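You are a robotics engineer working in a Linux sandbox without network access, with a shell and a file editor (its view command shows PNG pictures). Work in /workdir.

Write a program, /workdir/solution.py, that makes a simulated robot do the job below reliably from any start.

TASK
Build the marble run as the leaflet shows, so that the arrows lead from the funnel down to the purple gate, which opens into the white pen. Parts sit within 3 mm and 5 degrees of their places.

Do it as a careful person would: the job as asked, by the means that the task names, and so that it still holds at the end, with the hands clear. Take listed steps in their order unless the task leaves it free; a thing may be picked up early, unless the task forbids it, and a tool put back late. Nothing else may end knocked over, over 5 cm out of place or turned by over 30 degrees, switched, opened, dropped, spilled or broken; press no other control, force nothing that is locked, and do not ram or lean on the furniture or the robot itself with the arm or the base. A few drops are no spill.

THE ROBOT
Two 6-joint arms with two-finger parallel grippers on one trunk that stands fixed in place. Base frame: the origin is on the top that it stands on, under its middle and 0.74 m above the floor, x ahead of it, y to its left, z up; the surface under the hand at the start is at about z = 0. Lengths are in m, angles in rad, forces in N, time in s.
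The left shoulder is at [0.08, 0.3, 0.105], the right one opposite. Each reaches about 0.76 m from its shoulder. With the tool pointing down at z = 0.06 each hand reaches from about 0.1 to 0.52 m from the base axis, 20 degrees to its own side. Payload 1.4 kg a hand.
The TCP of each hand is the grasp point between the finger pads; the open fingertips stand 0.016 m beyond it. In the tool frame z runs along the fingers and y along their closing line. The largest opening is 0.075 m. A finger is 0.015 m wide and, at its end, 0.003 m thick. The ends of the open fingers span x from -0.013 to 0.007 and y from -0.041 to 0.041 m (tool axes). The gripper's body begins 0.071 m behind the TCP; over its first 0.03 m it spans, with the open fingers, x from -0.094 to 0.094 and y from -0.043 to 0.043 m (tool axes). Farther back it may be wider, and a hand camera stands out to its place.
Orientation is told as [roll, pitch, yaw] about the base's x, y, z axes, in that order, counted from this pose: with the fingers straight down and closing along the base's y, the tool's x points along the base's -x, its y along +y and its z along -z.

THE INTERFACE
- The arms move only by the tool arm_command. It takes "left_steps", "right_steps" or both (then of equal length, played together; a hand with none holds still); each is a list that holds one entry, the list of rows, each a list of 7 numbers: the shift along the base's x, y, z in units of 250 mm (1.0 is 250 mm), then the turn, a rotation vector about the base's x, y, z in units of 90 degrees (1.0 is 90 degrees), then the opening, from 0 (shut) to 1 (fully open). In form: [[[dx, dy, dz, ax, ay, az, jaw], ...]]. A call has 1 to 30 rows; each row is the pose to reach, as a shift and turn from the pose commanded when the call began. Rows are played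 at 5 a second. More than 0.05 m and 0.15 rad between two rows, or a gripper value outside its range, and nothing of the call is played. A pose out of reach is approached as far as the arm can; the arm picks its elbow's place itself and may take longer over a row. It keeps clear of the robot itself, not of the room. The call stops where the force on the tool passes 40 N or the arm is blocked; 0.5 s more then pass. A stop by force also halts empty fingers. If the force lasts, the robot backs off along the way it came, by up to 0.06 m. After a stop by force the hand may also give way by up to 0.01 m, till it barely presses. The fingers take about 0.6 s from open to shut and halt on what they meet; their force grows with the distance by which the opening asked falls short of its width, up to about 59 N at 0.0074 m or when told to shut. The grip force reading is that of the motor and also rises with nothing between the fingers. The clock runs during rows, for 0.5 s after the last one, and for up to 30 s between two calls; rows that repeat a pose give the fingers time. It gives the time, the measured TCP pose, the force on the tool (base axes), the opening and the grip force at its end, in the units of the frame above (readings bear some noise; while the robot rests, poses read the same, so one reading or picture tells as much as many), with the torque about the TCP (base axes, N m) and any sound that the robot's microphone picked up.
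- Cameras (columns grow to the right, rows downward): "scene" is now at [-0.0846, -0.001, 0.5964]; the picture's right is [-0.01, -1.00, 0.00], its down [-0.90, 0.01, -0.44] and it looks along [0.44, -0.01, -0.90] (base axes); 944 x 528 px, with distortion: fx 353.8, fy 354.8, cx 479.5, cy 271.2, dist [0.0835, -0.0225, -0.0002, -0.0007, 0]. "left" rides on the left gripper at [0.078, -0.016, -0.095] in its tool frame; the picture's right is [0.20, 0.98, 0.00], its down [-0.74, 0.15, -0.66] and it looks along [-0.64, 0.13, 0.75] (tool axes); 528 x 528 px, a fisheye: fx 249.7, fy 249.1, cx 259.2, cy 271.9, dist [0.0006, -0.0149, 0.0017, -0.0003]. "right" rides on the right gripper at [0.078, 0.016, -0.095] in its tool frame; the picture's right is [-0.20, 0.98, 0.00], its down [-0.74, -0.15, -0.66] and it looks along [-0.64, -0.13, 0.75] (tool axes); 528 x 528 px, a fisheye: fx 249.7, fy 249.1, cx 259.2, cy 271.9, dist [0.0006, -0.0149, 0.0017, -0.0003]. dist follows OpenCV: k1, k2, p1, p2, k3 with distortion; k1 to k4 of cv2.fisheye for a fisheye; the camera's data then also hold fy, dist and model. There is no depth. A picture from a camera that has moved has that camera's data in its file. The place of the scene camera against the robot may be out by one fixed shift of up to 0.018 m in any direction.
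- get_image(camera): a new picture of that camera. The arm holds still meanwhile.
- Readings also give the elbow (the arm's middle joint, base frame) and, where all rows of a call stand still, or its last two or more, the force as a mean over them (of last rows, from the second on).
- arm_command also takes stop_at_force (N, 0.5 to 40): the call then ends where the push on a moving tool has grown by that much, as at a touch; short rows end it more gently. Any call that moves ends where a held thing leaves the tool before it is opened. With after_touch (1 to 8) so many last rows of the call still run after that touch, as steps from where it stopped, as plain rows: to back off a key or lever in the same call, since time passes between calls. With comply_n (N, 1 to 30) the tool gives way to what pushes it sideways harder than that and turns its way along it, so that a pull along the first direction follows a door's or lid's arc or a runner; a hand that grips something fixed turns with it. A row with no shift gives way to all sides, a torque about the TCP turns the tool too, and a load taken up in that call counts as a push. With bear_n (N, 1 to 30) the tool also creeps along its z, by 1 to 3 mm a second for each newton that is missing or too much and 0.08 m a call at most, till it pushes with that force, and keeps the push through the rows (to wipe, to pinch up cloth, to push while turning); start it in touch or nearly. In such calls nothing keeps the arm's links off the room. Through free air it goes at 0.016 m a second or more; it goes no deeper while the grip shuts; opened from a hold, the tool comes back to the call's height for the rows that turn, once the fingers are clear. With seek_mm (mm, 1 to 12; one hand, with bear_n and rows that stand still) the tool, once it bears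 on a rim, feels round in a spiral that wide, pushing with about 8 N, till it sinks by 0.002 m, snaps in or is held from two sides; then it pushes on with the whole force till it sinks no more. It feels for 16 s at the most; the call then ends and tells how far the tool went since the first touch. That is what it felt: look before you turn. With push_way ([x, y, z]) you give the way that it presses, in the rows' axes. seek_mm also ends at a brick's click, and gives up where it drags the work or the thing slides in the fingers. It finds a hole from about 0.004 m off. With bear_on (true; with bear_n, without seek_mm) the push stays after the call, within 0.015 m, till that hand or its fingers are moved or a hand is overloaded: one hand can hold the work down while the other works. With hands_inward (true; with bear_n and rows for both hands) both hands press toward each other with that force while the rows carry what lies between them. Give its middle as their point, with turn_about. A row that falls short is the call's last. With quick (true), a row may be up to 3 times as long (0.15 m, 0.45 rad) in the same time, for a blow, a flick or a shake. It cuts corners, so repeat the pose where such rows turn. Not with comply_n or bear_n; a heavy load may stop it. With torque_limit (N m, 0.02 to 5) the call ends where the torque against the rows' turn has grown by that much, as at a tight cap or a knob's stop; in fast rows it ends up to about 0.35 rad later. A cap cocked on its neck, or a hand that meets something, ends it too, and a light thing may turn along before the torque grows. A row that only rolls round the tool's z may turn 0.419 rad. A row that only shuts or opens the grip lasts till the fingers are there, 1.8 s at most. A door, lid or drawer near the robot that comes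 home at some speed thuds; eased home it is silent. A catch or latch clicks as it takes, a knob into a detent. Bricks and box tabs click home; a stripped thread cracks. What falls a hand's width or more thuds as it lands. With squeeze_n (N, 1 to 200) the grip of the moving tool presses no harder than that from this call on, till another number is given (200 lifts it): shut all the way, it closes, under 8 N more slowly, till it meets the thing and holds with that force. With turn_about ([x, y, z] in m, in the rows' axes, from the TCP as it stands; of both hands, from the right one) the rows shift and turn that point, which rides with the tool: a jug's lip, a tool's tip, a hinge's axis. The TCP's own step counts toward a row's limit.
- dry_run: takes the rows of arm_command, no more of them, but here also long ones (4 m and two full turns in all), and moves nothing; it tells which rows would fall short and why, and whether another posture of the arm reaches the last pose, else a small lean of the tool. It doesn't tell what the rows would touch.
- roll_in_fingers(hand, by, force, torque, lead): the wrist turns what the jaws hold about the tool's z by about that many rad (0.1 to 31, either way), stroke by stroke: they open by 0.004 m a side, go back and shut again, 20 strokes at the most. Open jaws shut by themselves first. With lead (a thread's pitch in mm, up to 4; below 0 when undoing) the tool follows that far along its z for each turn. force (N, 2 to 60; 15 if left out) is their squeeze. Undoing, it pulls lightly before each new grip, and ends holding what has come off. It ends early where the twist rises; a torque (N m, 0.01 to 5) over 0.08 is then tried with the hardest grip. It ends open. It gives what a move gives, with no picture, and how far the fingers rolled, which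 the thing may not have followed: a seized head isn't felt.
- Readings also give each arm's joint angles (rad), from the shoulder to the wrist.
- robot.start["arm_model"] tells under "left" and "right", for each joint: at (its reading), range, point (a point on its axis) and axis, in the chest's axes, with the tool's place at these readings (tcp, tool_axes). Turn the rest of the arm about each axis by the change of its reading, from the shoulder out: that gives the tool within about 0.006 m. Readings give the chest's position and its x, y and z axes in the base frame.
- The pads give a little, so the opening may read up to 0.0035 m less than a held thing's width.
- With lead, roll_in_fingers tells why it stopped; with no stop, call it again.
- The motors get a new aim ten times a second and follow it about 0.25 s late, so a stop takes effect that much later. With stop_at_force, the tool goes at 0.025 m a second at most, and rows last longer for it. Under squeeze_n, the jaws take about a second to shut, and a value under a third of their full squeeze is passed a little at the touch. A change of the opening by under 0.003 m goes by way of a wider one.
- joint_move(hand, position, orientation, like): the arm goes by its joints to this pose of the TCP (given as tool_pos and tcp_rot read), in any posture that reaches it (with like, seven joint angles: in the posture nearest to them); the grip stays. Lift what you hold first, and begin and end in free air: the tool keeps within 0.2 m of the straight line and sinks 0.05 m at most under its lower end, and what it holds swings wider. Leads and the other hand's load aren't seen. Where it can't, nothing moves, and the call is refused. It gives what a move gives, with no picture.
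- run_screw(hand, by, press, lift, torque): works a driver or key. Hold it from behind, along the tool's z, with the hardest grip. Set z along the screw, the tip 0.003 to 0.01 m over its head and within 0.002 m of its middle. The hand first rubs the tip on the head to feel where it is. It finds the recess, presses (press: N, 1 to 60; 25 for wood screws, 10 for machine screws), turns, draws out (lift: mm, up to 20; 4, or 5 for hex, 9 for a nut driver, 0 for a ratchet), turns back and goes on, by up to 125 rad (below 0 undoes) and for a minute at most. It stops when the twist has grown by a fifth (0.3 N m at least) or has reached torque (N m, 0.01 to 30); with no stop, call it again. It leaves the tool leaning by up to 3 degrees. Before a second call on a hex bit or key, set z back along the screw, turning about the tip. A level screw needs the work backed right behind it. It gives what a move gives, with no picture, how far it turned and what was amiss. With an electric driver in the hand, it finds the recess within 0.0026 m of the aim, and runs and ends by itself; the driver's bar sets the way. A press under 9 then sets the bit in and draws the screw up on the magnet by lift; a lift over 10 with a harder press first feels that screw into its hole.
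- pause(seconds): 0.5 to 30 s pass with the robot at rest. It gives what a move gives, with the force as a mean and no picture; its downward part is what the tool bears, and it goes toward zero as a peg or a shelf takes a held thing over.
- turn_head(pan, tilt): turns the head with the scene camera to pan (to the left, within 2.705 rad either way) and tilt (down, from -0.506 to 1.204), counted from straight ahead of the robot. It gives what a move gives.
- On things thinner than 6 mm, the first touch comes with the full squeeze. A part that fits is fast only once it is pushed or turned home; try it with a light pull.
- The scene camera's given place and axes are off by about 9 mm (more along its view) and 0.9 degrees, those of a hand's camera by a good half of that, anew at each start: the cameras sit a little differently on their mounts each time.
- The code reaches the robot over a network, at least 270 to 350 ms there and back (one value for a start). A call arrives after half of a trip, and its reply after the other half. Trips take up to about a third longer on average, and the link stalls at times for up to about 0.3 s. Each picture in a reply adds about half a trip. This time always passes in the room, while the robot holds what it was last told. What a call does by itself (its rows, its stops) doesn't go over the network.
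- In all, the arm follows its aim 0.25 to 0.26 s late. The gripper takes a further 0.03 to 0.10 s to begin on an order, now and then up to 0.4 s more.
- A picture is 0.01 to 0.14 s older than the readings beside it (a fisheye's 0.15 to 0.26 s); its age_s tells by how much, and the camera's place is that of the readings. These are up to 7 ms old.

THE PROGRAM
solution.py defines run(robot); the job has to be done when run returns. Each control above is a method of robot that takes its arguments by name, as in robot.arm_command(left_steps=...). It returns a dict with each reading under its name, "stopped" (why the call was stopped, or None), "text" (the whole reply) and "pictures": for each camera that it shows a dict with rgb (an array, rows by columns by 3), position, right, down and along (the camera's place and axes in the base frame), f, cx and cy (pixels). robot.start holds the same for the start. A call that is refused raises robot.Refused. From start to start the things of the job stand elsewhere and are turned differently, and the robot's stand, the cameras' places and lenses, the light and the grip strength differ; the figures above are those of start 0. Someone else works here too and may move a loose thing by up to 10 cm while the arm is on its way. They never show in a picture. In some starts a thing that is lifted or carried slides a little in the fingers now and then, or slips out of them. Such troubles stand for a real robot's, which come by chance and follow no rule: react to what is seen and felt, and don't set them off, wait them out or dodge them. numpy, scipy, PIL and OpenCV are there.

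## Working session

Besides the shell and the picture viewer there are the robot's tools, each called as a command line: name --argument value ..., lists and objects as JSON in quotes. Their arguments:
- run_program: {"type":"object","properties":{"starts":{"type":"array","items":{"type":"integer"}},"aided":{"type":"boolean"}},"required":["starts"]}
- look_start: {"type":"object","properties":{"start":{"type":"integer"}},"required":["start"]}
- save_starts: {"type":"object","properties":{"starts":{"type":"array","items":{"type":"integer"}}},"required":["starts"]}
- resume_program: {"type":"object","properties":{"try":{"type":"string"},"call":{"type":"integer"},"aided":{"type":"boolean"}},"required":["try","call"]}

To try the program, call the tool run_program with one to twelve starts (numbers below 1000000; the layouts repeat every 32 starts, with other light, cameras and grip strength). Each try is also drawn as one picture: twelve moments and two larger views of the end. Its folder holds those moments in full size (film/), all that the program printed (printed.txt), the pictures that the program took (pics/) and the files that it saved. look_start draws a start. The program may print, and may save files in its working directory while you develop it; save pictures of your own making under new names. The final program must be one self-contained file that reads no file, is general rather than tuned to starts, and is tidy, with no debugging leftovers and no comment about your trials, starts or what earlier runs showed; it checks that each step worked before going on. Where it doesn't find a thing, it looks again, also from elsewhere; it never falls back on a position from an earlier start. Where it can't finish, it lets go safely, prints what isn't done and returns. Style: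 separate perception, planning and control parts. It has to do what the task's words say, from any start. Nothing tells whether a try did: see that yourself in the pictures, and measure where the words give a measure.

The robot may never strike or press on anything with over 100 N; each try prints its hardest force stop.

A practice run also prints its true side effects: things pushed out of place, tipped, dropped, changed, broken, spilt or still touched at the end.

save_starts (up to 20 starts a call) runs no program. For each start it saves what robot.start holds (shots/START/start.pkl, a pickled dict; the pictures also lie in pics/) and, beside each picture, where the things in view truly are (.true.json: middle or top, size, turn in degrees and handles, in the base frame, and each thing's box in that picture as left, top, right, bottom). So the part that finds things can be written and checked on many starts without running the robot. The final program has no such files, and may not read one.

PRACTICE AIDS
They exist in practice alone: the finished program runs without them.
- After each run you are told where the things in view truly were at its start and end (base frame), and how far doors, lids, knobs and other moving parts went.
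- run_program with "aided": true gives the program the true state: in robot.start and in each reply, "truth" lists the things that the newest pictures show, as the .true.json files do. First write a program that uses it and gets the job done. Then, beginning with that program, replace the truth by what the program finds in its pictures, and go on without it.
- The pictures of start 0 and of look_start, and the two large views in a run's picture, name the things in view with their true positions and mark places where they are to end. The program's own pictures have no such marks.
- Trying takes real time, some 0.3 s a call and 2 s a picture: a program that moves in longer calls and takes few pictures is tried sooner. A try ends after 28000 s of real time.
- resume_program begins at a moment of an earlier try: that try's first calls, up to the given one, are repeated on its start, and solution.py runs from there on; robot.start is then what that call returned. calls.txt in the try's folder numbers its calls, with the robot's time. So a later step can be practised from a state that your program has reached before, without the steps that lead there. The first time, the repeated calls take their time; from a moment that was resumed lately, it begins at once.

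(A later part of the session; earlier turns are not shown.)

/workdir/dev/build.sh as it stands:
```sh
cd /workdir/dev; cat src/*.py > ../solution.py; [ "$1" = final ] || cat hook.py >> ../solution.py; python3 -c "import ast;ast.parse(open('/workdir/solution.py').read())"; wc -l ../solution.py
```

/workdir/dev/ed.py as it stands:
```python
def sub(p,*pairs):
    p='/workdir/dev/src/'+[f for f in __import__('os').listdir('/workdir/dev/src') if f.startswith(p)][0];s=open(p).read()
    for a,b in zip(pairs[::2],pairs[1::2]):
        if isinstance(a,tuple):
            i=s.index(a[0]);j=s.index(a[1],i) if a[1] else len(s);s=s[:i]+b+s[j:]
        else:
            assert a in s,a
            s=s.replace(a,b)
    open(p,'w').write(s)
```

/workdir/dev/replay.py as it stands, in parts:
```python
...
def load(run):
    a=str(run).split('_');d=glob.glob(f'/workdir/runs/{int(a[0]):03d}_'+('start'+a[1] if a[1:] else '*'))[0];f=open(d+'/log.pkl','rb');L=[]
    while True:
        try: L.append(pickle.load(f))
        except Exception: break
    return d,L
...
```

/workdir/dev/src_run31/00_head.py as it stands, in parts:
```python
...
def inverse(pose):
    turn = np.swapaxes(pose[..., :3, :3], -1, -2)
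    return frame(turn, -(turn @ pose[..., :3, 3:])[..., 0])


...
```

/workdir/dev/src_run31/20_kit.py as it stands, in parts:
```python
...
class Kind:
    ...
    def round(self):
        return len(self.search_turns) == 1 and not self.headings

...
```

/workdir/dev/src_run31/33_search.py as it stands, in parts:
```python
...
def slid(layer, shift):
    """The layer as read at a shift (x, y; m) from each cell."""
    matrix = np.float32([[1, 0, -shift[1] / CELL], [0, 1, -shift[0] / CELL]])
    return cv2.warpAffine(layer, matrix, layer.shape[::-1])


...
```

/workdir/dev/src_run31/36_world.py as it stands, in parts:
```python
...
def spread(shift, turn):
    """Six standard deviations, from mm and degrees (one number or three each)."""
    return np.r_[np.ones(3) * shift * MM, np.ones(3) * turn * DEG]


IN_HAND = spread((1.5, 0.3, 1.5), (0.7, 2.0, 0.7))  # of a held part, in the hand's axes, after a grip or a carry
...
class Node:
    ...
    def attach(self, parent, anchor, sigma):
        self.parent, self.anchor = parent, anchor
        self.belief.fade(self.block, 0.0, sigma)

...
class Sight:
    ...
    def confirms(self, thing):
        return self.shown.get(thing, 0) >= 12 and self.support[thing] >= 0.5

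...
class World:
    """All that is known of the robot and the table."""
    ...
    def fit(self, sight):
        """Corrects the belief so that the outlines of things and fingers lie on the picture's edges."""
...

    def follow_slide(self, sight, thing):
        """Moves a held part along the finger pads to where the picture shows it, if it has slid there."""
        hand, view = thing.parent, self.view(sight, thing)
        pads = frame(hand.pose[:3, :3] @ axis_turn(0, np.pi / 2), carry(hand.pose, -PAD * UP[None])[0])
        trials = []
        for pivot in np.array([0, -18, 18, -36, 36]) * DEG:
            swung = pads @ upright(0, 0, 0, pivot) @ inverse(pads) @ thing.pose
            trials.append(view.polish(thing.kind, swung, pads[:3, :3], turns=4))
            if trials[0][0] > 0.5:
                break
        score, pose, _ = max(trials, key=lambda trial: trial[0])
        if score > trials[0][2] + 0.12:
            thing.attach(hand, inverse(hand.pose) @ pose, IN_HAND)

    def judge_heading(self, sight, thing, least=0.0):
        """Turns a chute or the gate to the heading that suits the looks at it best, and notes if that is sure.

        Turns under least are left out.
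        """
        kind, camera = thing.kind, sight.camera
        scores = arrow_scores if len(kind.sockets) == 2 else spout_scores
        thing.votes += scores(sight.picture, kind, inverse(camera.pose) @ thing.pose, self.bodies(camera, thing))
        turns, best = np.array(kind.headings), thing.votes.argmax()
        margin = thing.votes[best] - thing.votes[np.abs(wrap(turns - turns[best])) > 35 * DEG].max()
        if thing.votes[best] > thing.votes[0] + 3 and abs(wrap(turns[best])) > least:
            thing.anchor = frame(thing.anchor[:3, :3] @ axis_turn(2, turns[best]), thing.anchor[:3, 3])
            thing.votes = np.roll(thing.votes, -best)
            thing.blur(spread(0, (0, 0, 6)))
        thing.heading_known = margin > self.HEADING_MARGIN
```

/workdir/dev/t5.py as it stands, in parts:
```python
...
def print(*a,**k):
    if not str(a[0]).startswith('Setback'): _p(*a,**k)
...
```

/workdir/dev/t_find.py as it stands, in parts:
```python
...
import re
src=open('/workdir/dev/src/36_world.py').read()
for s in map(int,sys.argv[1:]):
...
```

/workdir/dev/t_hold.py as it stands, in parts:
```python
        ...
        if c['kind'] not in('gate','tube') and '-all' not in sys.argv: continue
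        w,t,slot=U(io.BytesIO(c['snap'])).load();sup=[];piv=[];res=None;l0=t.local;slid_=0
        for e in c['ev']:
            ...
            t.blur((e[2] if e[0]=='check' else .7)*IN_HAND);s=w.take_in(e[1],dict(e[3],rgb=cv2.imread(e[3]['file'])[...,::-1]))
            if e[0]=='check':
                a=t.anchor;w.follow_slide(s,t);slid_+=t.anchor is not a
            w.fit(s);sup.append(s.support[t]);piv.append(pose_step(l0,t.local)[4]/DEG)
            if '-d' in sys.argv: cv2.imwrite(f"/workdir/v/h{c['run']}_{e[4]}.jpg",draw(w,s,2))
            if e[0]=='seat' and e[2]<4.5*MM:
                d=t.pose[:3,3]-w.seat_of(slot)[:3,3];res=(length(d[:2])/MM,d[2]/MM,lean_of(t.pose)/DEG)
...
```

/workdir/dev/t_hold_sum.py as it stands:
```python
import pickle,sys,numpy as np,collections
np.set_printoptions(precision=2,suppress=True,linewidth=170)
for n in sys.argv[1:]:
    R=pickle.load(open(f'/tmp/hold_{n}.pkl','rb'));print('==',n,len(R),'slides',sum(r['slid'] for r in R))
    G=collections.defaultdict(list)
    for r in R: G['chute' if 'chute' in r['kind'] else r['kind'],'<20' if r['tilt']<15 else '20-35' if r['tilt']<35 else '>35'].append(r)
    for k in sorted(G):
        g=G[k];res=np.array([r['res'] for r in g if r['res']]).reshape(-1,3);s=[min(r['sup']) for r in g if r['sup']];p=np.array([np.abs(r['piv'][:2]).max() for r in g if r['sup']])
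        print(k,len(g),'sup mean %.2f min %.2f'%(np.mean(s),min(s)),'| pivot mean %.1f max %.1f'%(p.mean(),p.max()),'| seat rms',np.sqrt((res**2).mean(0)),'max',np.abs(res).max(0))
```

```bash
cd /workdir/dev; sed -i "s|        w,t,slot=U|        if '-s' in sys.argv and (c['run'],c['i']) not in SL: continue\n        w,t,slot=U|; s|^out=\[\]|out=[];SL={(r['run'],r['i']) for r in pickle.load(open('/tmp/hold_new.py.pkl','rb')) if r['slid']}|" t_hold.py
cat > /tmp/v1.py <<'E'
src=open('/workdir/dev/src/36_world.py').read()
import textwrap
s=textwrap.dedent(src[src.index('    def follow_slide'):src.index('    def judge_heading')])
s=s.replace("inverse(hand.pose) @ pose, IN_HAND)","inverse(hand.pose) @ pose, IN_HAND*[1,1,1,1,3,1])")
exec(s);World.follow_slide=follow_slide
E
cat > /tmp/v2.py <<'E'
World.follow_slide=lambda *a:None
E
printf '%s\n' /tmp/v1.py /tmp/v2.py | xargs -P2 -I{} python3 t_hold.py {} -all -s
python3 - <<'E'
import pickle,numpy as np
np.set_printoptions(precision=1,suppress=True,linewidth=170)
D=[{(r['run'],r['i']):r for r in pickle.load(open(f'/tmp/hold_{n}.pkl','rb'))} for n in ('new.py','v1.py','v2.py')]
for k in D[1]:
    print(k,D[1][k]['kind'],round(D[1][k]['tilt']))
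    for d in D: r=d[k];print('     ',(100*np.array(r['sup'][:4])).astype(int),np.array(r['piv'][:4]),np.array(r['res'] or []))
E
```

```text
('31_138', 89) gate 30
      [81 79 76 77] [-3.  -1.5 -0.7 -0.3] []
      [79 80 79 77] [-1.5 -0.9 -0.2  0.1] []
      [84 83 79 77] [0.8 0.2 0.5 0.5] []
('31_138', 392) tube -10
      [82 87] [0.3 0. ] []
      [83 87] [0.3 0. ] []
      [82 87] [ 0.1 -0. ] []
('31_139', 267) yellow chute 10
      [88 90] [-0.4  0.1] []
      [89 90] [-0.3  0.1] []
      [83 89] [0.7 0.3] []
('31_139', 424) tube 20
      [88 87 85 85] [-0.7 -0.7 -0.3 -1.1] [1.1 0.5 0.5]
      [87 84 85 85] [-0.2 -0.5 -0.1 -1. ] [1.2 0.5 0.4]
      [89 84 84 85] [ 0.1 -0.3 -0.1 -1. ] [1.2 0.5 0.4]
('31_139', 488) roof 45
      [96 95 97 92] [-0.4 -1.2 -0.7  0.1] [0.9 0.3 0.9]
      [97 96 97 92] [-0.6 -1.2 -0.7 -0. ] [0.9 0.3 0.8]
      [97 94 98 93] [-0.3 -1.1 -0.7  0.1] [0.8 0.3 0.9]
('31_140', 58) gate 0
      [86 75 62 55] [-1.2 -1.4 -1.6 -2.4] [1.1 0.5 1.3]
      [86 73 61 54] [-1.2 -1.4 -1.6 -2.8] [1.2 0.6 1.7]
      [87 74 62 56] [-1.  -1.4 -1.5 -2.1] [1.  0.5 1. ]
('31_142', 167) blue chute 10
      [86 96 96 96] [-0.1 -2.2 -1.8 -1.7] [ 0.4 -0.2  0.3]
      [86 97 97 96] [-0.1 -2.  -1.7 -1.6] [ 0.4 -0.2  0.3]
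      [86 93 97 96] [-0.1 -2.1 -1.8 -1.7] [ 0.4 -0.2  0.3]
('31_142', 363) funnel 45
      [97 94 90 87] [-0.7 -0.8 -0.8 -0.8] [0.6 0.4 0.1]
      [97 94 89 88] [-0.7 -0.8 -0.8 -0.8] [0.6 0.4 0.1]
      [97 94 89 87] [-0.7 -0.8 -0.7 -0.8] [0.5 0.4 0.1]
('31_143', 108) blue chute 40
      [83 86 86 86] [-0.3 -0.6 -0.7 -0.7] [0.4 0.8 0.7]
      [83 86 85 86] [-0.3 -0.6 -0.7 -0.7] [0.4 0.8 0.7]
      [83 86 86 86] [-0.4 -0.7 -0.7 -0.7] [0.4 0.8 0.7]
('31_143', 348) roof 10
      [96] [-2.] []
      [96] [-1.2] []
      [95] [-0.6] []
('31_143', 369) roof 10
      [96 99] [-0.9 -0.5] []
      [96 99] [-0.4 -0.4] []
      [98 99] [-0.2 -0.3] []
('31_144', 75) tube 10
      [77 78 82 82] [ 0.1 -0.3 -0.3 -0.4] [ 0.2 -0.4  0.2]
      [77 78 81 82] [ 0.  -0.3 -0.3 -0.4] [ 0.2 -0.4  0.2]
      [79 78 80 82] [-0.  -0.3 -0.3 -0.4] [ 0.2 -0.4  0.2]
('31_144', 173) tube 20
      [87 83 84 90] [-4.1 -2.3 -1.7 -1.7] [ 0.2 -0.2  0.9]
      [90 83 79 87] [-2.3 -1.2 -1.  -1.2] [ 0.1 -0.2  0.5]
      [90 83 78 85] [-0.4 -0.3 -0.4 -0.9] [ 0.  -0.2  0.3]
('31_144', 215) green chute 20
      [90 92 91 93] [-0.4 -0.4 -0.4 -0.4] [0.2 0.4 0.2]
      [90 92 91 94] [-0.4 -0.4 -0.4 -0.4] [0.2 0.4 0.2]
      [90 92 90 93] [-0.2 -0.3 -0.4 -0.4] [0.2 0.4 0.2]
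('31_145', 303) tube 30
      [68 70 76 79] [-7.9 -5.1 -2.8 -3.2] [ 1.5 -0.2  1.8]
      [86 74 75 73] [-1.5 -0.1 -0.  -1.2] [0.4 0.1 0.2]
      [83 76 72 73] [ 0.6  1.2  1.  -0.3] [0.2 0.2 1.2]
('31_147', 220) green chute 10
      [98 99] [ 0.1 -1.9] []
      [98 99] [ 0.1 -1.9] []
      [98 98] [ 0.1 -2.6] []
('31_147', 342) red chute 10
      [88 87] [0.5 0.5] []
      [88 87] [0.5 0.5] []
      [89 88] [0.3 0.5] []
('31_147', 383) funnel 40
      [84 84 77 78] [-0.7 -0.8 -1.1 -1.1] [1.2 0.1 0.1]
      [84 83 78 78] [-0.7 -0.8 -1.1 -1.2] [1.1 0.1 0.1]
      [84 84 77 77] [-0.8 -0.8 -1.1 -1.2] [1.1 0.2 0.2]
('31_148', 379) red chute 10
      [87 92] [-0. -0.] []
      [88 92] [-0. -0.] []
      [88 91] [0.3 0. ] []
('31_148', 452) roof 45
      [94 96 92 94] [-0.  -0.8 -0.4  0.1] [0.6 0.7 0.5]
      [94 96 92 94] [-0.1 -0.8 -0.5  0.1] [0.5 0.7 0.5]
      [95 96 93 94] [ 0.2 -0.7 -0.4  0.1] [0.6 0.7 0.5]
```

```bash
cd /workdir/dev; python3 - <<'E'
import sys;sys.path.insert(0,'/workdir/dev')
from ed import sub
sub('36','''    def follow_slide(self, sight, thing):
        """Moves a held part along the finger pads to where the picture shows it, if it has slid there."""
''','''    def fit_held(self, sight, thing):
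        """Fits a sight of a held part; if that does not suit well, once more as of one that has slid."""
        before = self.belief.mean, self.belief.cov
        if self.fit(sight).support.get(thing, 0) < 0.75:
            self.belief.mean, self.belief.cov = before
            self._follow_slide(sight, thing)
            self.fit(sight)
        return sight

    def _follow_slide(self, sight, thing):
        """Moves a held part along the finger pads to where the picture shows it, if it has slid there."""
''','''            thing.attach(hand, inverse(hand.pose) @ pose, IN_HAND)
''','''            thing.attach(hand, inverse(hand.pose) @ pose, SLID)
''','''NUDGE = spread((1.5, 1.5, 0), (0, 0, 1.0))          # of a loose thing, between two visits
''','''SLID = spread((1.5, 0.3, 1.5), (0.7, 6.0, 0.7))     # of one that has been found anew after a slide
NUDGE = spread((1.5, 1.5, 0), (0, 0, 1.0))          # of a loose thing, between two visits
''')
sub('67','''        self.world.follow_slide(sight, thing)
        if not self.world.fit(sight).confirms(thing) and insist:
''','''        if not self.world.fit_held(sight, thing).confirms(thing) and insist:
''')
E
python3 - <<'E'
s=open('/workdir/dev/t_hold.py').read()
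s=s.replace("""            if e[0]=='check':
                a=t.anchor;w.follow_slide(s,t);slid_+=t.anchor is not a
            w.fit(s);sup""","""            a=t.anchor
            if e[0]=='check': w.fit_held(s,t)
            else: w.fit(s)
            slid_+=t.anchor is not a;sup""")
open('/workdir/dev/t_hold.py','w').write(s)
E
echo > /tmp/new2.py; python3 t_hold.py /tmp/new2.py; python3 t_hold_sum.py new2.py; awk '$1>=160 && $1<=200' /tmp/t138.txt | cut -c1-330; grep -n -B3 -A3 "SETBACK" /tmp/t143.txt | cut -c1-250
```

```text
== new2.py 86 slides 0
('gate', '20-35') 4 sup mean 0.77 min 0.71 | pivot mean 0.6 max 0.8 | seat rms [0.66 0.89 0.46] max [0.66 0.89 0.46]
('gate', '<20') 13 sup mean 0.76 min 0.57 | pivot mean 0.5 max 1.4 | seat rms [0.84 0.59 0.44] max [2.03 1.18 0.98]
('tube', '20-35') 37 sup mean 0.79 min 0.70 | pivot mean 0.6 max 1.7 | seat rms [0.68 0.3  0.82] max [1.51 0.57 1.79]
('tube', '<20') 22 sup mean 0.78 min 0.70 | pivot mean 0.3 max 0.6 | seat rms [0.57 0.5  0.22] max [1.17 0.88 0.54]
('tube', '>35') 10 sup mean 0.85 min 0.78 | pivot mean 1.0 max 1.9 | seat rms [0.76 0.48 0.85] max [1.49 1.03 1.35]
160   look check_seat/seat gat:0.93/155 boa:0.81/220
161 l look_at/inspect 11 P [271.  143.6 102.5] F [-1.  0. -2.] q [-0.61, 0.02, 0.32, -0.41, 0.06, 0.29] w73.9  
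162   look look_at/inspect gat:0.93/157 boa:0.90/220
162   look inspect/check_seat gat:0.92/158 boa:0.94/221
163 l look_at/inspect 14 P [287.8 131.3 102.3] F [-2.  1. -1.] q [-0.49, 0.05, 0.3, -0.26, 0.02, 1.75] w73.9  
164   look look_at/inspect gat:0.86/166 boa:0.96/247
164   look inspect/check_seat gat:0.86/163 boa:0.96/247
165 l look_at/inspect 22 P [263.2 186.5  78.1] F [ 1. -1.  1.] q [-0.2, -0.6, 1.02, -1.02, -0.59, -0.68] w73.9  
166   look look_at/inspect gat:0.71/124 boa:0.50/232
166   look inspect/check_seat gat:0.72/124 boa:0.49/232
167 l look_at/inspect 16 P [247.6 116.4  79.6] F [-1.  2. -1.] q [-1.03, 0.0, 0.48, -0.4, 0.69, 1.49] w73.9  
168   look look_at/inspect gat:0.78/133 boa:0.69/256
168   look inspect/check_seat gat:0.78/134 boa:0.69/258
169 SETBACK the left arm stopped short: out of reach
169 l look_at/inspect 9 P [230.5 147.5  68.4] F [ 0. -1.  1.] q [-1.08, -0.73, 1.2, -1.19, 0.66, 0.52] w73.9  ["left hand out of reach, approached as far as the arm can: row 8 (row 8: the arm would meet the robot's body; short by 0.003 m and 0.07 rad)"]
172 l park/park_both 26 P [308.  310.9 609.4] F [-1. -2. -4.] q [-0.01, -0.35, -0.63, -0.77, 0.03, -0.01] w73.9  
175   scene 17 
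175 MOVE left gate [290.7 138.4  20.5] -> gate on C in storey 1 tilt -20 cost 3.2
176 l take/perform 22 P [294.2 163.  107.1] F [1. 0. 0.] q [-0.18, -0.05, 0.47, -0.38, -0.33, 1.58] w73.9  
177   look take/perform gat:0.93/133 boa:0.92/243
178 l take/perform 2 P [292.2 162.  105.8] F [ 0.  2. -0.] q [-0.18, -0.04, 0.47, -0.37, -0.33, 1.58] w73.9  
179 l grip/take 5 P [290.  141.1  51.2] F [-0.  1.  1.] q [-0.26, 0.03, 0.63, -0.63, -0.33, 1.65] w73.9  
180 l set_opening/grip 1 P [290.5 140.5  49.5] F [0. 2. 1.] q [-0.26, 0.03, 0.64, -0.64, -0.34, 1.66] w43.0  
181 l take/perform 4 P [288.4 140.8  81.1] F [ 0.  0. -2.] q [-0.26, -0.02, 0.56, -0.5, -0.34, 1.66] w43.0  
182   look check_load/take gat:0.78/187 boa:0.78/173
183 l bring/seat 3 P [290.4 140.4  84.8] F [2. 0. 1.] q [-0.28, -0.08, 0.6, -0.53, -0.32, 1.84] w42.7  
184   look check_load/bring gat:0.70/181 boa:0.82/227
185 l lower_on/seat 5 P [289.4 140.7  66.6] F [ 1. -0.  1.] q [-0.28, -0.06, 0.65, -0.61, -0.32, 1.85] w42.7  
186   look check_load/lower_on gat:0.69/182 boa:0.69/177
187 l lower_on/seat 9 P [290.8 140.3  51.3] F [1. 0. 1.] q [-0.28, -0.03, 0.69, -0.67, -0.31, 1.85] w42.7  
188 l lower_on/seat 4 P [290.2 141.3  49.1] F [ 2. -1.  6.] q [-0.27, -0.03, 0.7, -0.69, -0.31, 1.85] w42.7  
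189 l relax/lower_on 2 P [290.2 140.6  49.9] F [ 0. -1.  1.] q [-0.28, -0.04, 0.7, -0.69, -0.31, 1.85] w42.7  
190   look lower_on/seat gat:0.70/182 boa:0.75/174
191 l relax/let_go 2 P [290.  140.3  50. ] F [ 0.  0. -0.] q [-0.27, -0.04, 0.7, -0.69, -0.32, 1.84] w42.7  
192 l set_opening/back_off 1 P [290.  140.3  49.9] F [-0. -0.  1.] q [-0.27, -0.04, 0.7, -0.69, -0.32, 1.85] w73.6  
193 l back_off/let_go 6 P [287.8 160.8 105. ] F [-0. -1. -1.] q [-0.2, -0.12, 0.55, -0.42, -0.32, 1.77] w73.6  
194   look check_seat/seat gat:0.88/137 boa:0.90/247
195 l look_at/inspect 17 P [269.  146.4  98.3] F [-2.  1. -2.] q [-0.61, 0.03, 0.33, -0.41, 0.06, 0.3] w73.6  
196   look look_at/inspect gat:0.99/156 boa:0.89/216
196   look inspect/check_seat gat:0.99/156 boa:0.94/214
197 l look_at/inspect 14 P [286.  131.  100.5] F [-2.  1. -1.] q [-0.49, 0.05, 0.3, -0.26, 0.01, 1.74] w73.6  
198   look look_at/inspect gat:0.88/165 boa:0.96/247
198   look inspect/check_seat gat:0.88/166 boa:0.96/247
199 l park/park_both 21 P [301.8 307.4 611.8] F [0. 0. 0.] q [0.01, -0.36, -0.65, -0.75, -0.0, -0.0] w73.6  
200   scene 17 
364-347 r set_opening/grip 1 P [ 515.5 -265.4   17.2] F [3. 0. 1.] q [0.08, 0.79, -0.43, -0.53, -0.03, -0.06] w42.9  
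365-348 r take/perform 5 P [ 513.4 -265.3   65.8] F [-3. -1. -0.] q [0.08, 0.78, -0.62, -0.33, -0.03, -0.06] w42.9  
366-349   look check_load/take roo:0.97/105
367:349 SETBACK the right hand has no room at the roof
368-Setback: the right hand has no room at the roof.
369-352 r bring/put_down 6 P [ 482.5 -314.3   76.7] F [ 3. -0.  0.] q [-0.03, 0.22, 0.27, -1.09, -0.0, 0.05] w42.9  
370-353   look check_load/bring roo:0.99/105
```

```bash
cd /workdir/dev; rm -rf src_run32; cp -r src src_run32; bash build.sh; head -30 t_find.py; cat ck.py; cat chk.py
```

```text
2665 ../solution.py
from lib import *
import re
src=open('/workdir/dev/src/36_world.py').read()
for s in map(int,sys.argv[1:]):
    st=pickle.load(open(f'/workdir/shots/{s}/start.pkl','rb'));w=World(st);t0=time.time()
    sight=w.take_in('scene',st['pictures']['scene']);w.table_y=table_edges(sight.picture,inverse(sight.camera.pose))
    for kind,n in [(BOARD,1),(LEAFLET,1)]+[(k,{'tube':6,'roof':2}.get(k.name,1)) for k in PARTS.values()]:
        for p in w.search(sight,kind,(0.0,.7),w.table_y)[:n]: w.things.append(Thing(w.belief,kind,p))
    w.fit(sight);m={t:w.judge_heading(sight,t) for t in w.things if t.kind.headings}
    T=[(NAMES[t['name']],truth_pose(t)) for t in truth(s) if t['name'] in NAMES];errs=[];msg=''
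    for t in w.things:
        c=[p for k,p in T if k is t.kind]
        if not c: continue
        p=min(c,key=lambda p:length(p[:3,3]-t.pose[:3,3]));d=(t.pose[:3,3]-p[:3,3])[:2]/MM;dy=wrap(yaw_of(t.pose)-yaw_of(p))/DEG
        if t.kind is LEAFLET: msg+=f' leaf{d.round()}{dy:.0f}';continue
        if length(d)>35: msg+=f' FALSE:{t.kind.name}{t.pose[:2,3]}({sight.support[t]:.2f})'
        else: errs.append(d)
        if not t.kind.round and abs(dy)>(20 if t.kind.name=='gate' else 4): msg+=f' yaw:{t.kind.name[:5]} {dy:.0f}({m.get(t,0):.0f})'
        if not sight.confirms(t): msg+=f' weak:{t.kind.name[:5]}({sight.support[t]:.2f})'
    print(s,'edges',np.round(w.table_y,2),len(errs),np.mean(errs,0).round(),np.std(errs,0).round(1),msg,round(time.time()-t0,1))
    cv2.imwrite(f'/workdir/v/f{s}.jpg',draw(w,sight,1))
"""ck.py < rows: id, board x y yaw, then x y (mm) of gate, blue, green, yellow, red, funnel, roof, roof"""
from lib import *
S=[s for s in design_slots() if s.kind.name!='tube'];tops=[]
for line in sys.stdin:
    v=np.array(line.split(),float);B=upright(*v[1:3]*MM,0,v[3]*DEG);P=v[4:].reshape(-1,2)*MM;out=[]
    for s in S:
        T=B@s.on_board;c=(T[:3,3]+(T[:3,0]*.0035 if s.kind.name=='gate' else 0))[:2];out.append((P[length(P-c).argmin()]-c)/MM)
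    out=np.array(out);tops+=list(out[-3:]);print(int(v[0]),'worst %.1f'%length(out).max(),length(out).round(1))
print(np.mean(tops,0),np.std(tops,0))
"""chk.py < text: measures 'truly, at the end' lines (or compact: name x y z yaw) against the design"""
from lib import *
import re
for line in sys.stdin:
    T=[(n.strip(),np.array([float(x),float(y),float(z)]),float(a)) for n,x,y,z,a in re.findall(r'([a-z ]+?) middle \[([-\d.]+), ([-\d.]+), ([-\d.]+)\], turned ([-\d.]+)',line)]
    if not T: continue
    b=[t for t in T if 'board' in t[0]][0];B=upright(*b[1][:2],0,b[2]*DEG);out=[];ang=[];dz=[]
    for s in design_slots():
        P=B@s.on_board;c=P[:3,3]+(P[:3,0]*.0035 if s.kind.name=='gate' else 0);c[2]=(.046,.084,.122,.160,.198,.232)[s.storey]
        t=min([t for t in T if s.kind.name in t[0]],key=lambda t:length(c-t[1]),default=None)
        if t is None: out.append([np.nan]*2);continue
        out.append((t[1]-c)[:2]/MM);dz.append(abs(t[1]-c)[2]/MM)
        if s.kind.headings: ang.append(wrap(t[2]*DEG-yaw_of(P))/DEG)
    out=np.array(out);print(line[:4],'parts',np.isfinite(out[:,0]).sum(),'worst %.1f mm, dz %.0f, turn %.0f deg'%(np.nanmax(length(out)),max(dz),np.abs(ang).max() if ang else 0),'top mean',np.nanmean(out[-3:],0).round(1))
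```

run_program --starts '[149,150,151,152,153,154,155,156,157,158,159]'

```text
start 149: the program ran to its end; ended at 830 s after 403 calls; force stops 0; side effects: none; picture: runs/032_start149/film.png
truly, at the start (base frame, m): marble run board middle [0.227, 0.069, 0.016], turned -140.0 degrees; purple gate middle [0.185, -0.246, 0.025], turned 101.0 degrees; blue chute middle [0.328, -0.214, 0.025], turned 88.0 degrees; green chute middle [0.459, 0.288, 0.025], turned 81.0 degrees; yellow chute middle [0.438, -0.188, 0.025], turned -105.0 degrees; red chute middle [0.381, 0.382, 0.025], turned 90.0 degrees; tower tube middle [0.446, 0.129, 0.025], turned -124.0 degrees; tower tube middle [0.236, 0.497, 0.025], turned -4.0 degrees; tower tube middle [0.268, 0.328, 0.025], turned -83.0 degrees; tower tube middle [0.615, 0.379, 0.025], turned 54.0 degrees; tower tube middle [0.205, -0.353, 0.025], turned -177.0 degrees; tower tube middle [0.253, -0.156, 0.025], turned 151.0 degrees; marble funnel middle [0.424, -0.351, 0.021], turned 144.0 degrees; tower roof middle [0.388, 0.578, 0.021], turned -171.0 degrees; tower roof middle [0.281, -0.377, 0.021], turned -160.0 degrees; marble middle [0.629, -0.28, 0.012], turned -90.0 degrees
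truly, at the end (base frame, m): marble run board middle [0.227, 0.069, 0.016], turned -140.0 degrees; purple gate middle [0.194, 0.119, 0.046], turned -140.0 degrees; blue chute middle [0.209, 0.054, 0.084], turned 100.0 degrees; green chute middle [0.272, 0.031, 0.122], turned -140.0 degrees; yellow chute middle [0.26, 0.098, 0.16], turned -20.0 degrees; red chute middle [0.209, 0.055, 0.198], turned 100.0 degrees; tower tube middle [0.324, 0.074, 0.046], turned -129.0 degrees; tower tube middle [0.22, -0.012, 0.046], turned -115.0 degrees; tower tube middle [0.197, 0.121, 0.122], turned -164.0 degrees; tower tube middle [0.22, -0.012, 0.16], turned -27.0 degrees; tower tube middle [0.324, 0.075, 0.198], turned -20.0 degrees; tower tube middle [0.324, 0.074, 0.084], turned 175.0 degrees; marble funnel middle [0.22, -0.012, 0.232], turned -121.0 degrees; tower roof middle [0.324, 0.075, 0.232], turned 93.0 degrees; tower roof middle [0.198, 0.121, 0.232], turned -59.0 degrees
Setback: the funnel is not to be seen where it was.
The marble run is built.
cpu 100

start 150: the program ran to its end; ended at 921 s after 445 calls; force stops 0; side effects: none; picture: runs/032_start150/film.png
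truly, at the start (base frame, m): marble run board middle [0.227, -0.117, 0.016], turned -176.0 degrees; purple gate middle [0.416, -0.229, 0.025], turned 109.0 degrees; blue chute middle [0.279, -0.502, 0.025], turned 91.0 degrees; green chute middle [0.547, 0.186, 0.025], turned 175.0 degrees; yellow chute middle [0.433, -0.385, 0.025], turned -80.0 degrees; red chute middle [0.357, 0.117, 0.025], turned 122.0 degrees; tower tube middle [0.434, -0.036, 0.025], turned -143.0 degrees; tower tube middle [0.378, 0.284, 0.025], turned 146.0 degrees; tower tube middle [0.204, 0.248, 0.025], turned -164.0 degrees; tower tube middle [0.2, 0.172, 0.025], turned -32.0 degrees; tower tube middle [0.09, -0.451, 0.025], turned -162.0 degrees; tower tube middle [0.519, -0.464, 0.025], turned -118.0 degrees; marble funnel middle [0.392, -0.616, 0.021], turned -174.0 degrees; tower roof middle [0.264, 0.414, 0.021], turned 68.0 degrees; tower roof middle [0.261, -0.307, 0.021], turned -169.0 degrees; marble run leaflet middle [0.613, -0.144, 0.133], turned -86.0 degrees
truly, at the end (base frame, m): marble run board middle [0.227, -0.117, 0.016], turned -176.0 degrees; purple gate middle [0.229, -0.059, 0.046], turned -176.0 degrees; blue chute middle [0.203, -0.119, 0.084], turned 64.0 degrees; green chute middle [0.24, -0.176, 0.122], turned -176.0 degrees; yellow chute middle [0.27, -0.115, 0.16], turned -56.0 degrees; red chute middle [0.203, -0.12, 0.198], turned 64.0 degrees; tower tube middle [0.173, -0.18, 0.046], turned -151.0 degrees; tower tube middle [0.233, -0.059, 0.122], turned 75.0 degrees; tower tube middle [0.307, -0.172, 0.198], turned 124.0 degrees; tower tube middle [0.173, -0.181, 0.16], turned -54.0 degrees; marble funnel middle [0.173, -0.181, 0.232], turned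 -80.0 degrees; tower roof middle [0.233, -0.06, 0.232], turned 10.0 degrees; tower roof middle [0.308, -0.172, 0.232], turned -179.0 degrees
Setback: the yellow chute is not to be seen where it was.
The marble run is built.
cpu 108

start 151: the program ran to its end; ended at 989 s after 480 calls; force stops 0; side effects: none; picture: runs/032_start151/film.png
truly, at the start (base frame, m): marble run board middle [0.38, -0.172, 0.016], turned 179.0 degrees; purple gate middle [0.089, -0.513, 0.025], turned -93.0 degrees; blue chute middle [0.37, -0.391, 0.025], turned 92.0 degrees; green chute middle [0.536, 0.219, 0.025], turned 107.0 degrees; yellow chute middle [0.459, -0.408, 0.025], turned 93.0 degrees; red chute middle [0.319, 0.153, 0.025], turned 151.0 degrees; tower tube middle [0.19, -0.158, 0.025], turned -105.0 degrees; tower tube middle [0.228, -0.016, 0.025], turned 35.0 degrees; tower tube middle [0.134, 0.026, 0.025], turned -74.0 degrees; tower tube middle [0.328, 0.293, 0.025], turned 103.0 degrees; tower tube middle [0.143, -0.422, 0.025], turned 125.0 degrees; tower tube middle [0.519, -0.586, 0.025], turned 176.0 degrees; marble funnel middle [0.316, -0.579, 0.021], turned -110.0 degrees; tower roof middle [0.405, -0.004, 0.021], turned -84.0 degrees; tower roof middle [0.266, -0.402, 0.021], turned 69.0 degrees; marble run leaflet middle [0.624, -0.13, 0.133], turned -90.0 degrees
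truly, at the end (base frame, m): marble run board middle [0.38, -0.171, 0.016], turned 179.0 degrees; purple gate middle [0.388, -0.113, 0.046], turned 178.0 degrees; blue chute middle [0.356, -0.171, 0.084], turned 59.0 degrees; green chute middle [0.389, -0.23, 0.122], turned 179.0 degrees; yellow chute middle [0.424, -0.172, 0.16], turned -62.0 degrees; red chute middle [0.357, -0.17, 0.198], turned 59.0 degrees; tower tube middle [0.456, -0.231, 0.084], turned -121.0 degrees; tower tube middle [0.321, -0.229, 0.046], turned -11.0 degrees; tower tube middle [0.456, -0.232, 0.046], turned -136.0 degrees; tower tube middle [0.456, -0.231, 0.198], turned -4.0 degrees; tower tube middle [0.321, -0.228, 0.16], turned 137.0 degrees; tower tube middle [0.392, -0.113, 0.122], turned -125.0 degrees; marble funnel middle [0.322, -0.227, 0.232], turned -51.0 degrees; tower roof middle [0.392, -0.112, 0.232], turned -73.0 degrees; tower roof middle [0.457, -0.231, 0.232], turned 97.0 degrees
The marble run is built.
cpu 136

start 152: the program ran to its end; ended at 1019 s after 443 calls; force stops 0; side effects: none; picture: runs/032_start152/film.png
truly, at the start (base frame, m): marble run board middle [0.32, -0.03, 0.016], turned 36.0 degrees; purple gate middle [0.471, -0.549, 0.025], turned -57.0 degrees; blue chute middle [0.212, -0.255, 0.025], turned -175.0 degrees; green chute middle [0.575, 0.251, 0.025], turned -7.0 degrees; yellow chute middle [0.42, -0.34, 0.025], turned 98.0 degrees; red chute middle [0.412, 0.259, 0.025], turned 87.0 degrees; tower tube middle [0.332, 0.275, 0.025], turned -134.0 degrees; tower tube middle [0.145, 0.301, 0.025], turned 4.0 degrees; tower tube middle [0.123, 0.125, 0.025], turned -138.0 degrees; tower tube middle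 [0.478, 0.326, 0.025], turned -91.0 degrees; tower tube middle [0.534, -0.464, 0.025], turned -123.0 degrees; marble funnel middle [0.311, -0.387, 0.021], turned -88.0 degrees; tower roof middle [0.293, 0.348, 0.021], turned 164.0 degrees; tower roof middle [0.525, -0.327, 0.021], turned -126.0 degrees; marble middle [0.629, -0.38, 0.012], turned -90.0 degrees; marble dish middle [0.635, -0.39, 0.011], turned -78.0 degrees
truly, at the end (base frame, m): marble run board middle [0.32, -0.03, 0.016], turned 36.0 degrees; purple gate middle [0.349, -0.082, 0.046], turned 36.0 degrees; blue chute middle [0.339, -0.017, 0.084], turned -84.0 degrees; green chute middle [0.277, 0.01, 0.122], turned 36.0 degrees; yellow chute middle [0.285, -0.057, 0.16], turned 157.0 degrees; red chute middle [0.339, -0.017, 0.198], turned -84.0 degrees; tower tube middle [0.331, 0.05, 0.046], turned -173.0 degrees; tower tube middle [0.332, 0.05, 0.16], turned 43.0 degrees; tower tube middle [0.223, -0.03, 0.046], turned -145.0 degrees; tower tube middle [0.347, -0.084, 0.122], turned -115.0 degrees; tower tube middle [0.223, -0.03, 0.084], turned -57.0 degrees; tower tube middle [0.223, -0.03, 0.198], turned 61.0 degrees; marble funnel middle [0.332, 0.05, 0.232], turned -37.0 degrees; tower roof middle [0.347, -0.084, 0.232], turned 81.0 degrees; tower roof middle [0.223, -0.03, 0.232], turned -104.0 degrees
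Setback: the left arm stopped short: stopped in row 5 (left hand): the held thing left the tool; the commanded pose is now the measured one.
The marble run is built.
cpu 164

start 153: the program ran to its end; ended at 764 s after 381 calls; force stops 0; side effects: none; picture: runs/032_start153/film.png
truly, at the start (base frame, m): marble run board middle [0.28, -0.188, 0.016], turned -91.0 degrees; purple gate middle [0.072, -0.447, 0.025], turned 72.0 degrees; blue chute middle [0.378, -0.42, 0.025], turned -95.0 degrees; green chute middle [0.304, 0.251, 0.025], turned -80.0 degrees; yellow chute middle [0.479, -0.458, 0.025], turned -92.0 degrees; red chute middle [0.425, 0.066, 0.025], turned 63.0 degrees; tower tube middle [0.317, 0.038, 0.025], turned 118.0 degrees; tower tube middle [0.121, -0.093, 0.025], turned -56.0 degrees; tower tube middle [0.44, -0.161, 0.025], turned -64.0 degrees; tower tube middle [0.2, 0.14, 0.025], turned 131.0 degrees; tower tube middle [0.483, -0.605, 0.025], turned 94.0 degrees; tower tube middle [0.132, -0.529, 0.025], turned 88.0 degrees; marble funnel middle [0.341, -0.606, 0.021], turned 85.0 degrees; tower roof middle [0.541, 0.221, 0.021], turned -37.0 degrees; tower roof middle [0.401, -0.747, 0.021], turned -27.0 degrees; marble run leaflet middle [0.621, -0.247, 0.133], turned -91.0 degrees
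truly, at the end (base frame, m): marble run board middle [0.28, -0.188, 0.016], turned -91.0 degrees; purple gate middle [0.221, -0.181, 0.046], turned -91.0 degrees; blue chute middle [0.279, -0.212, 0.084], turned 149.0 degrees; green chute middle [0.339, -0.18, 0.122], turned -91.0 degrees; yellow chute middle [0.281, -0.144, 0.16], turned 29.0 degrees; red chute middle [0.28, -0.212, 0.198], turned 149.0 degrees; tower tube middle [0.337, -0.247, 0.16], turned 87.0 degrees; tower tube middle [0.337, -0.247, 0.046], turned -116.0 degrees; tower tube middle [0.34, -0.112, 0.084], turned -46.0 degrees; tower tube middle [0.222, -0.177, 0.122], turned 100.0 degrees; tower tube middle [0.34, -0.112, 0.198], turned 153.0 degrees; tower tube middle [0.34, -0.112, 0.046], turned -152.0 degrees; marble funnel middle [0.337, -0.247, 0.232], turned 144.0 degrees; tower roof middle [0.222, -0.177, 0.232], turned -98.0 degrees; tower roof middle [0.34, -0.111, 0.232], turned 32.0 degrees
The marble run is built.
cpu 86

start 154: the program ran to its end; ended at 986 s after 463 calls; force stops 0; side effects: none; picture: runs/032_start154/film.png
truly, at the start (base frame, m): marble run board middle [0.386, -0.252, 0.016], turned -94.0 degrees; purple gate middle [0.215, -0.265, 0.025], turned 177.0 degrees; blue chute middle [0.156, -0.504, 0.025], turned 130.0 degrees; green chute middle [0.433, 0.033, 0.025], turned 116.0 degrees; yellow chute middle [0.449, -0.485, 0.025], turned -88.0 degrees; red chute middle [0.135, -0.098, 0.025], turned 78.0 degrees; tower tube middle [0.236, 0.012, 0.025], turned -81.0 degrees; tower tube middle [0.335, 0.073, 0.025], turned -1.0 degrees; tower tube middle [0.477, 0.221, 0.025], turned -136.0 degrees; tower tube middle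 [0.271, 0.175, 0.025], turned 57.0 degrees; tower tube middle [0.267, -0.665, 0.025], turned -33.0 degrees; tower tube middle [0.577, -0.722, 0.025], turned -108.0 degrees; marble funnel middle [0.317, -0.542, 0.021], turned 51.0 degrees; tower roof middle [0.374, 0.302, 0.021], turned 54.0 degrees; tower roof middle [0.548, -0.565, 0.021], turned 118.0 degrees
truly, at the end (base frame, m): marble run board middle [0.386, -0.252, 0.016], turned -94.0 degrees; purple gate middle [0.328, -0.241, 0.046], turned -94.0 degrees; blue chute middle [0.384, -0.276, 0.084], turned 146.0 degrees; green chute middle [0.445, -0.247, 0.122], turned -95.0 degrees; yellow chute middle [0.389, -0.209, 0.16], turned 26.0 degrees; red chute middle [0.385, -0.276, 0.198], turned 146.0 degrees; tower tube middle [0.45, -0.18, 0.084], turned -132.0 degrees; tower tube middle [0.328, -0.238, 0.122], turned -34.0 degrees; tower tube middle [0.45, -0.18, 0.198], turned 157.0 degrees; tower tube middle [0.44, -0.315, 0.16], turned -6.0 degrees; tower tube middle [0.44, -0.314, 0.046], turned 23.0 degrees; tower tube middle [0.45, -0.179, 0.046], turned -53.0 degrees; marble funnel middle [0.44, -0.315, 0.232], turned 92.0 degrees; tower roof middle [0.329, -0.238, 0.232], turned -70.0 degrees; tower roof middle [0.451, -0.18, 0.232], turned 159.0 degrees
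Setback: the tube is not to be seen where it was.
The tube is no longer where it was.
The marble run is built.
cpu 157

start 155: the program ran to its end; ended at 902 s after 434 calls; force stops 0; side effects: none; picture: runs/032_start155/film.png
truly, at the start (base frame, m): marble run board middle [0.324, -0.144, 0.016], turned 170.0 degrees; purple gate middle [0.156, -0.31, 0.025], turned 131.0 degrees; blue chute middle [0.401, -0.392, 0.025], turned 114.0 degrees; green chute middle [0.44, 0.133, 0.025], turned -95.0 degrees; yellow chute middle [0.545, -0.485, 0.025], turned 89.0 degrees; red chute middle [0.332, 0.101, 0.025], turned 90.0 degrees; tower tube middle [0.232, 0.063, 0.025], turned 67.0 degrees; tower tube middle [0.138, 0.166, 0.025], turned 51.0 degrees; tower tube middle [0.216, 0.312, 0.025], turned -41.0 degrees; tower tube middle [0.416, 0.287, 0.025], turned -165.0 degrees; tower tube middle [0.298, -0.303, 0.025], turned -6.0 degrees; tower tube middle [0.486, -0.633, 0.025], turned 27.0 degrees; marble funnel middle [0.225, -0.582, 0.021], turned -129.0 degrees; tower roof middle [0.352, 0.413, 0.021], turned -140.0 degrees; tower roof middle [0.233, -0.393, 0.021], turned -43.0 degrees; marble run leaflet middle [0.614, -0.069, 0.133], turned -86.0 degrees
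truly, at the end (base frame, m): marble run board middle [0.324, -0.144, 0.016], turned 170.0 degrees; purple gate middle [0.341, -0.088, 0.046], turned 169.0 degrees; blue chute middle [0.301, -0.14, 0.084], turned 49.0 degrees; green chute middle [0.323, -0.204, 0.122], turned 169.0 degrees; yellow chute middle [0.368, -0.153, 0.16], turned -71.0 degrees; red chute middle [0.302, -0.14, 0.198], turned 49.0 degrees; tower tube middle [0.389, -0.216, 0.046], turned 25.0 degrees; tower tube middle [0.39, -0.216, 0.084], turned -50.0 degrees; tower tube middle [0.391, -0.216, 0.198], turned -98.0 degrees; tower tube middle [0.345, -0.089, 0.122], turned 139.0 degrees; tower tube middle [0.257, -0.191, 0.046], turned 43.0 degrees; tower tube middle [0.257, -0.191, 0.16], turned 91.0 degrees; marble funnel middle [0.258, -0.192, 0.232], turned -35.0 degrees; tower roof middle [0.346, -0.089, 0.232], turned 149.0 degrees; tower roof middle [0.391, -0.217, 0.232], turned 66.0 degrees
Setback: the green chute is not to be seen where it was.
Setback: the right arm stopped short: out of reach.
The marble run is built.
cpu 114

start 156: the program ran to its end; ended at 1230 s after 540 calls; force stops 0; side effects: none; picture: runs/032_start156/film.png
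truly, at the start (base frame, m): marble run board middle [0.379, 0.062, 0.016], turned -104.0 degrees; purple gate middle [0.245, -0.173, 0.025], turned -16.0 degrees; blue chute middle [0.373, -0.226, 0.025], turned 96.0 degrees; green chute middle [0.445, 0.33, 0.025], turned -87.0 degrees; yellow chute middle [0.467, -0.188, 0.025], turned -86.0 degrees; red chute middle [0.363, 0.38, 0.025], turned 84.0 degrees; tower tube middle [0.219, 0.294, 0.025], turned 152.0 degrees; tower tube middle [0.298, 0.62, 0.025], turned -105.0 degrees; tower tube middle [0.543, 0.341, 0.025], turned 46.0 degrees; tower tube middle [0.284, 0.46, 0.025], turned -158.0 degrees; tower tube middle [0.108, 0.046, 0.025], turned 133.0 degrees; tower tube middle [0.221, -0.351, 0.025], turned -91.0 degrees; marble funnel middle [0.572, -0.417, 0.021], turned -74.0 degrees; tower roof middle [0.124, 0.419, 0.021], turned 40.0 degrees; tower roof middle [0.541, -0.332, 0.021], turned -119.0 degrees; marble middle [0.629, -0.28, 0.012], turned -90.0 degrees
truly, at the end (base frame, m): marble run board middle [0.379, 0.062, 0.016], turned -104.0 degrees; purple gate middle [0.324, 0.082, 0.046], turned -104.0 degrees; blue chute middle [0.373, 0.039, 0.084], turned 136.0 degrees; green chute middle [0.438, 0.057, 0.122], turned -104.0 degrees; yellow chute middle [0.39, 0.104, 0.16], turned 16.0 degrees; red chute middle [0.374, 0.038, 0.198], turned 136.0 degrees; tower tube middle [0.455, 0.123, 0.084], turned 92.0 degrees; tower tube middle [0.422, -0.008, 0.046], turned 165.0 degrees; tower tube middle [0.455, 0.123, 0.198], turned 45.0 degrees; tower tube middle [0.454, 0.123, 0.046], turned 148.0 degrees; tower tube middle [0.325, 0.086, 0.122], turned -123.0 degrees; tower tube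 middle [0.422, -0.008, 0.16], turned -92.0 degrees; marble funnel middle [0.422, -0.009, 0.232], turned -13.0 degrees; tower roof middle [0.455, 0.123, 0.232], turned 72.0 degrees; tower roof middle [0.325, 0.085, 0.232], turned -58.0 degrees
Setback: the tube is not to be seen where it was.
Setback: the roof is not to be seen where it was.
Setback: the roof is not to be seen where it seemed to be.
The marble run is built.
cpu 204

start 157: the program ran to its end; ended at 741 s after 360 calls; force stops 0; side effects: none; picture: runs/032_start157/film.png
truly, at the start (base frame, m): marble run board middle [0.23, -0.093, 0.016], turned -170.0 degrees; purple gate middle [0.3, -0.262, 0.025], turned -174.0 degrees; blue chute middle [0.389, -0.326, 0.025], turned 96.0 degrees; green chute middle [0.459, 0.033, 0.025], turned -80.0 degrees; yellow chute middle [0.42, -0.562, 0.025], turned 87.0 degrees; red chute middle [0.343, 0.175, 0.025], turned 90.0 degrees; tower tube middle [0.234, 0.069, 0.025], turned 109.0 degrees; tower tube middle [0.265, 0.275, 0.025], turned 8.0 degrees; tower tube middle [0.12, 0.088, 0.025], turned 144.0 degrees; tower tube middle [0.302, 0.393, 0.025], turned 10.0 degrees; tower tube middle [0.464, -0.303, 0.025], turned 75.0 degrees; tower tube middle [0.257, -0.454, 0.025], turned -160.0 degrees; marble funnel middle [0.517, -0.441, 0.021], turned -93.0 degrees; tower roof middle [0.567, 0.237, 0.021], turned 13.0 degrees; tower roof middle [0.182, -0.573, 0.021], turned -139.0 degrees; marble run leaflet middle [0.624, -0.13, 0.133], turned -90.0 degrees
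truly, at the end (base frame, m): marble run board middle [0.23, -0.093, 0.016], turned -170.0 degrees; purple gate middle [0.226, -0.035, 0.046], turned -170.0 degrees; blue chute middle [0.207, -0.098, 0.084], turned 70.0 degrees; green chute middle [0.251, -0.149, 0.122], turned -170.0 degrees; yellow chute middle [0.273, -0.086, 0.16], turned -50.0 degrees; red chute middle [0.207, -0.098, 0.198], turned 70.0 degrees; tower tube middle [0.317, -0.137, 0.084], turned 74.0 degrees; tower tube middle [0.317, -0.137, 0.198], turned -12.0 degrees; tower tube middle [0.23, -0.034, 0.122], turned 124.0 degrees; tower tube middle [0.184, -0.162, 0.16], turned -99.0 degrees; tower tube middle [0.317, -0.137, 0.046], turned 101.0 degrees; tower tube middle [0.184, -0.161, 0.046], turned -74.0 degrees; marble funnel middle [0.184, -0.162, 0.232], turned -38.0 degrees; tower roof middle [0.318, -0.137, 0.232], turned -66.0 degrees; tower roof middle [0.229, -0.035, 0.232], turned -11.0 degrees
The marble run is built.
cpu 79

start 158: the program ran to its end; ended at 777 s after 388 calls; force stops 0; side effects: none; picture: runs/032_start158/film.png
truly, at the start (base frame, m): marble run board middle [0.286, -0.033, 0.016], turned -93.0 degrees; purple gate middle [0.263, -0.25, 0.025], turned -175.0 degrees; blue chute middle [0.353, -0.281, 0.025], turned 94.0 degrees; green chute middle [0.436, 0.231, 0.025], turned -87.0 degrees; yellow chute middle [0.52, -0.287, 0.025], turned -68.0 degrees; red chute middle [0.366, 0.232, 0.025], turned 93.0 degrees; tower tube middle [0.148, 0.211, 0.025], turned 157.0 degrees; tower tube middle [0.237, 0.17, 0.025], turned -98.0 degrees; tower tube middle [0.273, 0.326, 0.025], turned -3.0 degrees; tower tube middle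 [0.523, 0.348, 0.025], turned 170.0 degrees; tower tube middle [0.149, -0.222, 0.025], turned -105.0 degrees; tower tube middle [0.354, -0.475, 0.025], turned -179.0 degrees; marble funnel middle [0.26, -0.342, 0.021], turned -143.0 degrees; tower roof middle [0.312, 0.421, 0.021], turned -37.0 degrees; tower roof middle [0.459, -0.428, 0.021], turned -8.0 degrees; marble middle [0.629, -0.38, 0.012], turned -90.0 degrees
truly, at the end (base frame, m): marble run board middle [0.286, -0.033, 0.016], turned -93.0 degrees; purple gate middle [0.228, -0.023, 0.046], turned -92.0 degrees; blue chute middle [0.285, -0.056, 0.084], turned 147.0 degrees; green chute middle [0.345, -0.026, 0.122], turned -93.0 degrees; yellow chute middle [0.289, 0.011, 0.16], turned 27.0 degrees; red chute middle [0.285, -0.057, 0.198], turned 146.0 degrees; tower tube middle [0.341, -0.094, 0.16], turned 63.0 degrees; tower tube middle [0.229, -0.02, 0.122], turned -131.0 degrees; tower tube middle [0.349, 0.041, 0.046], turned -66.0 degrees; tower tube middle [0.349, 0.041, 0.084], turned 121.0 degrees; tower tube middle [0.349, 0.041, 0.198], turned -51.0 degrees; tower tube middle [0.341, -0.093, 0.046], turned -108.0 degrees; marble funnel middle [0.341, -0.094, 0.232], turned -130.0 degrees; tower roof middle [0.228, -0.019, 0.232], turned -116.0 degrees; tower roof middle [0.349, 0.042, 0.232], turned 50.0 degrees
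Setback: the blue chute is not to be seen where it was.
Setback: the blue chute has slipped out of the fingers.
Setback: the right arm stopped short: stopped in row 1 (right hand): the held thing left the tool; the commanded pose is now the measured one.
The marble run is built.
cpu 89

start 159: the program ran to its end; ended at 793 s after 383 calls; force stops 0; side effects: none; picture: runs/032_start159/film.png
truly, at the start (base frame, m): marble run board middle [0.366, 0.033, 0.016], turned -95.0 degrees; purple gate middle [0.439, -0.317, 0.025], turned 95.0 degrees; blue chute middle [0.283, -0.427, 0.025], turned -6.0 degrees; green chute middle [0.409, 0.328, 0.025], turned 86.0 degrees; yellow chute middle [0.529, -0.383, 0.025], turned -98.0 degrees; red chute middle [0.159, 0.514, 0.025], turned 60.0 degrees; tower tube middle [0.126, 0.062, 0.025], turned -9.0 degrees; tower tube middle [0.525, 0.331, 0.025], turned 109.0 degrees; tower tube middle [0.173, 0.306, 0.025], turned -27.0 degrees; tower tube middle [0.384, 0.558, 0.025], turned 97.0 degrees; tower tube middle [0.429, -0.432, 0.025], turned 3.0 degrees; tower tube middle [0.196, -0.048, 0.025], turned 99.0 degrees; marble funnel middle [0.259, -0.201, 0.021], turned -80.0 degrees; tower roof middle [0.205, 0.221, 0.021], turned 91.0 degrees; tower roof middle [0.364, -0.218, 0.021], turned -162.0 degrees; marble middle [0.629, -0.28, 0.012], turned -90.0 degrees
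truly, at the end (base frame, m): marble run board middle [0.366, 0.033, 0.016], turned -95.0 degrees; purple gate middle [0.308, 0.044, 0.046], turned -95.0 degrees; blue chute middle [0.364, 0.009, 0.084], turned 145.0 degrees; green chute middle [0.425, 0.038, 0.122], turned -95.0 degrees; yellow chute middle [0.37, 0.076, 0.16], turned 25.0 degrees; red chute middle [0.365, 0.009, 0.198], turned 145.0 degrees; tower tube middle [0.431, 0.105, 0.046], turned 13.0 degrees; tower tube middle [0.42, -0.03, 0.16], turned 104.0 degrees; tower tube middle [0.431, 0.105, 0.198], turned -165.0 degrees; tower tube middle [0.431, 0.105, 0.084], turned 32.0 degrees; tower tube middle [0.309, 0.048, 0.122], turned 70.0 degrees; tower tube middle [0.42, -0.03, 0.046], turned 79.0 degrees; marble funnel middle [0.421, -0.03, 0.232], turned -24.0 degrees; tower roof middle [0.431, 0.105, 0.232], turned 148.0 degrees; tower roof middle [0.31, 0.047, 0.232], turned -166.0 degrees
The marble run is built.
cpu 116
```

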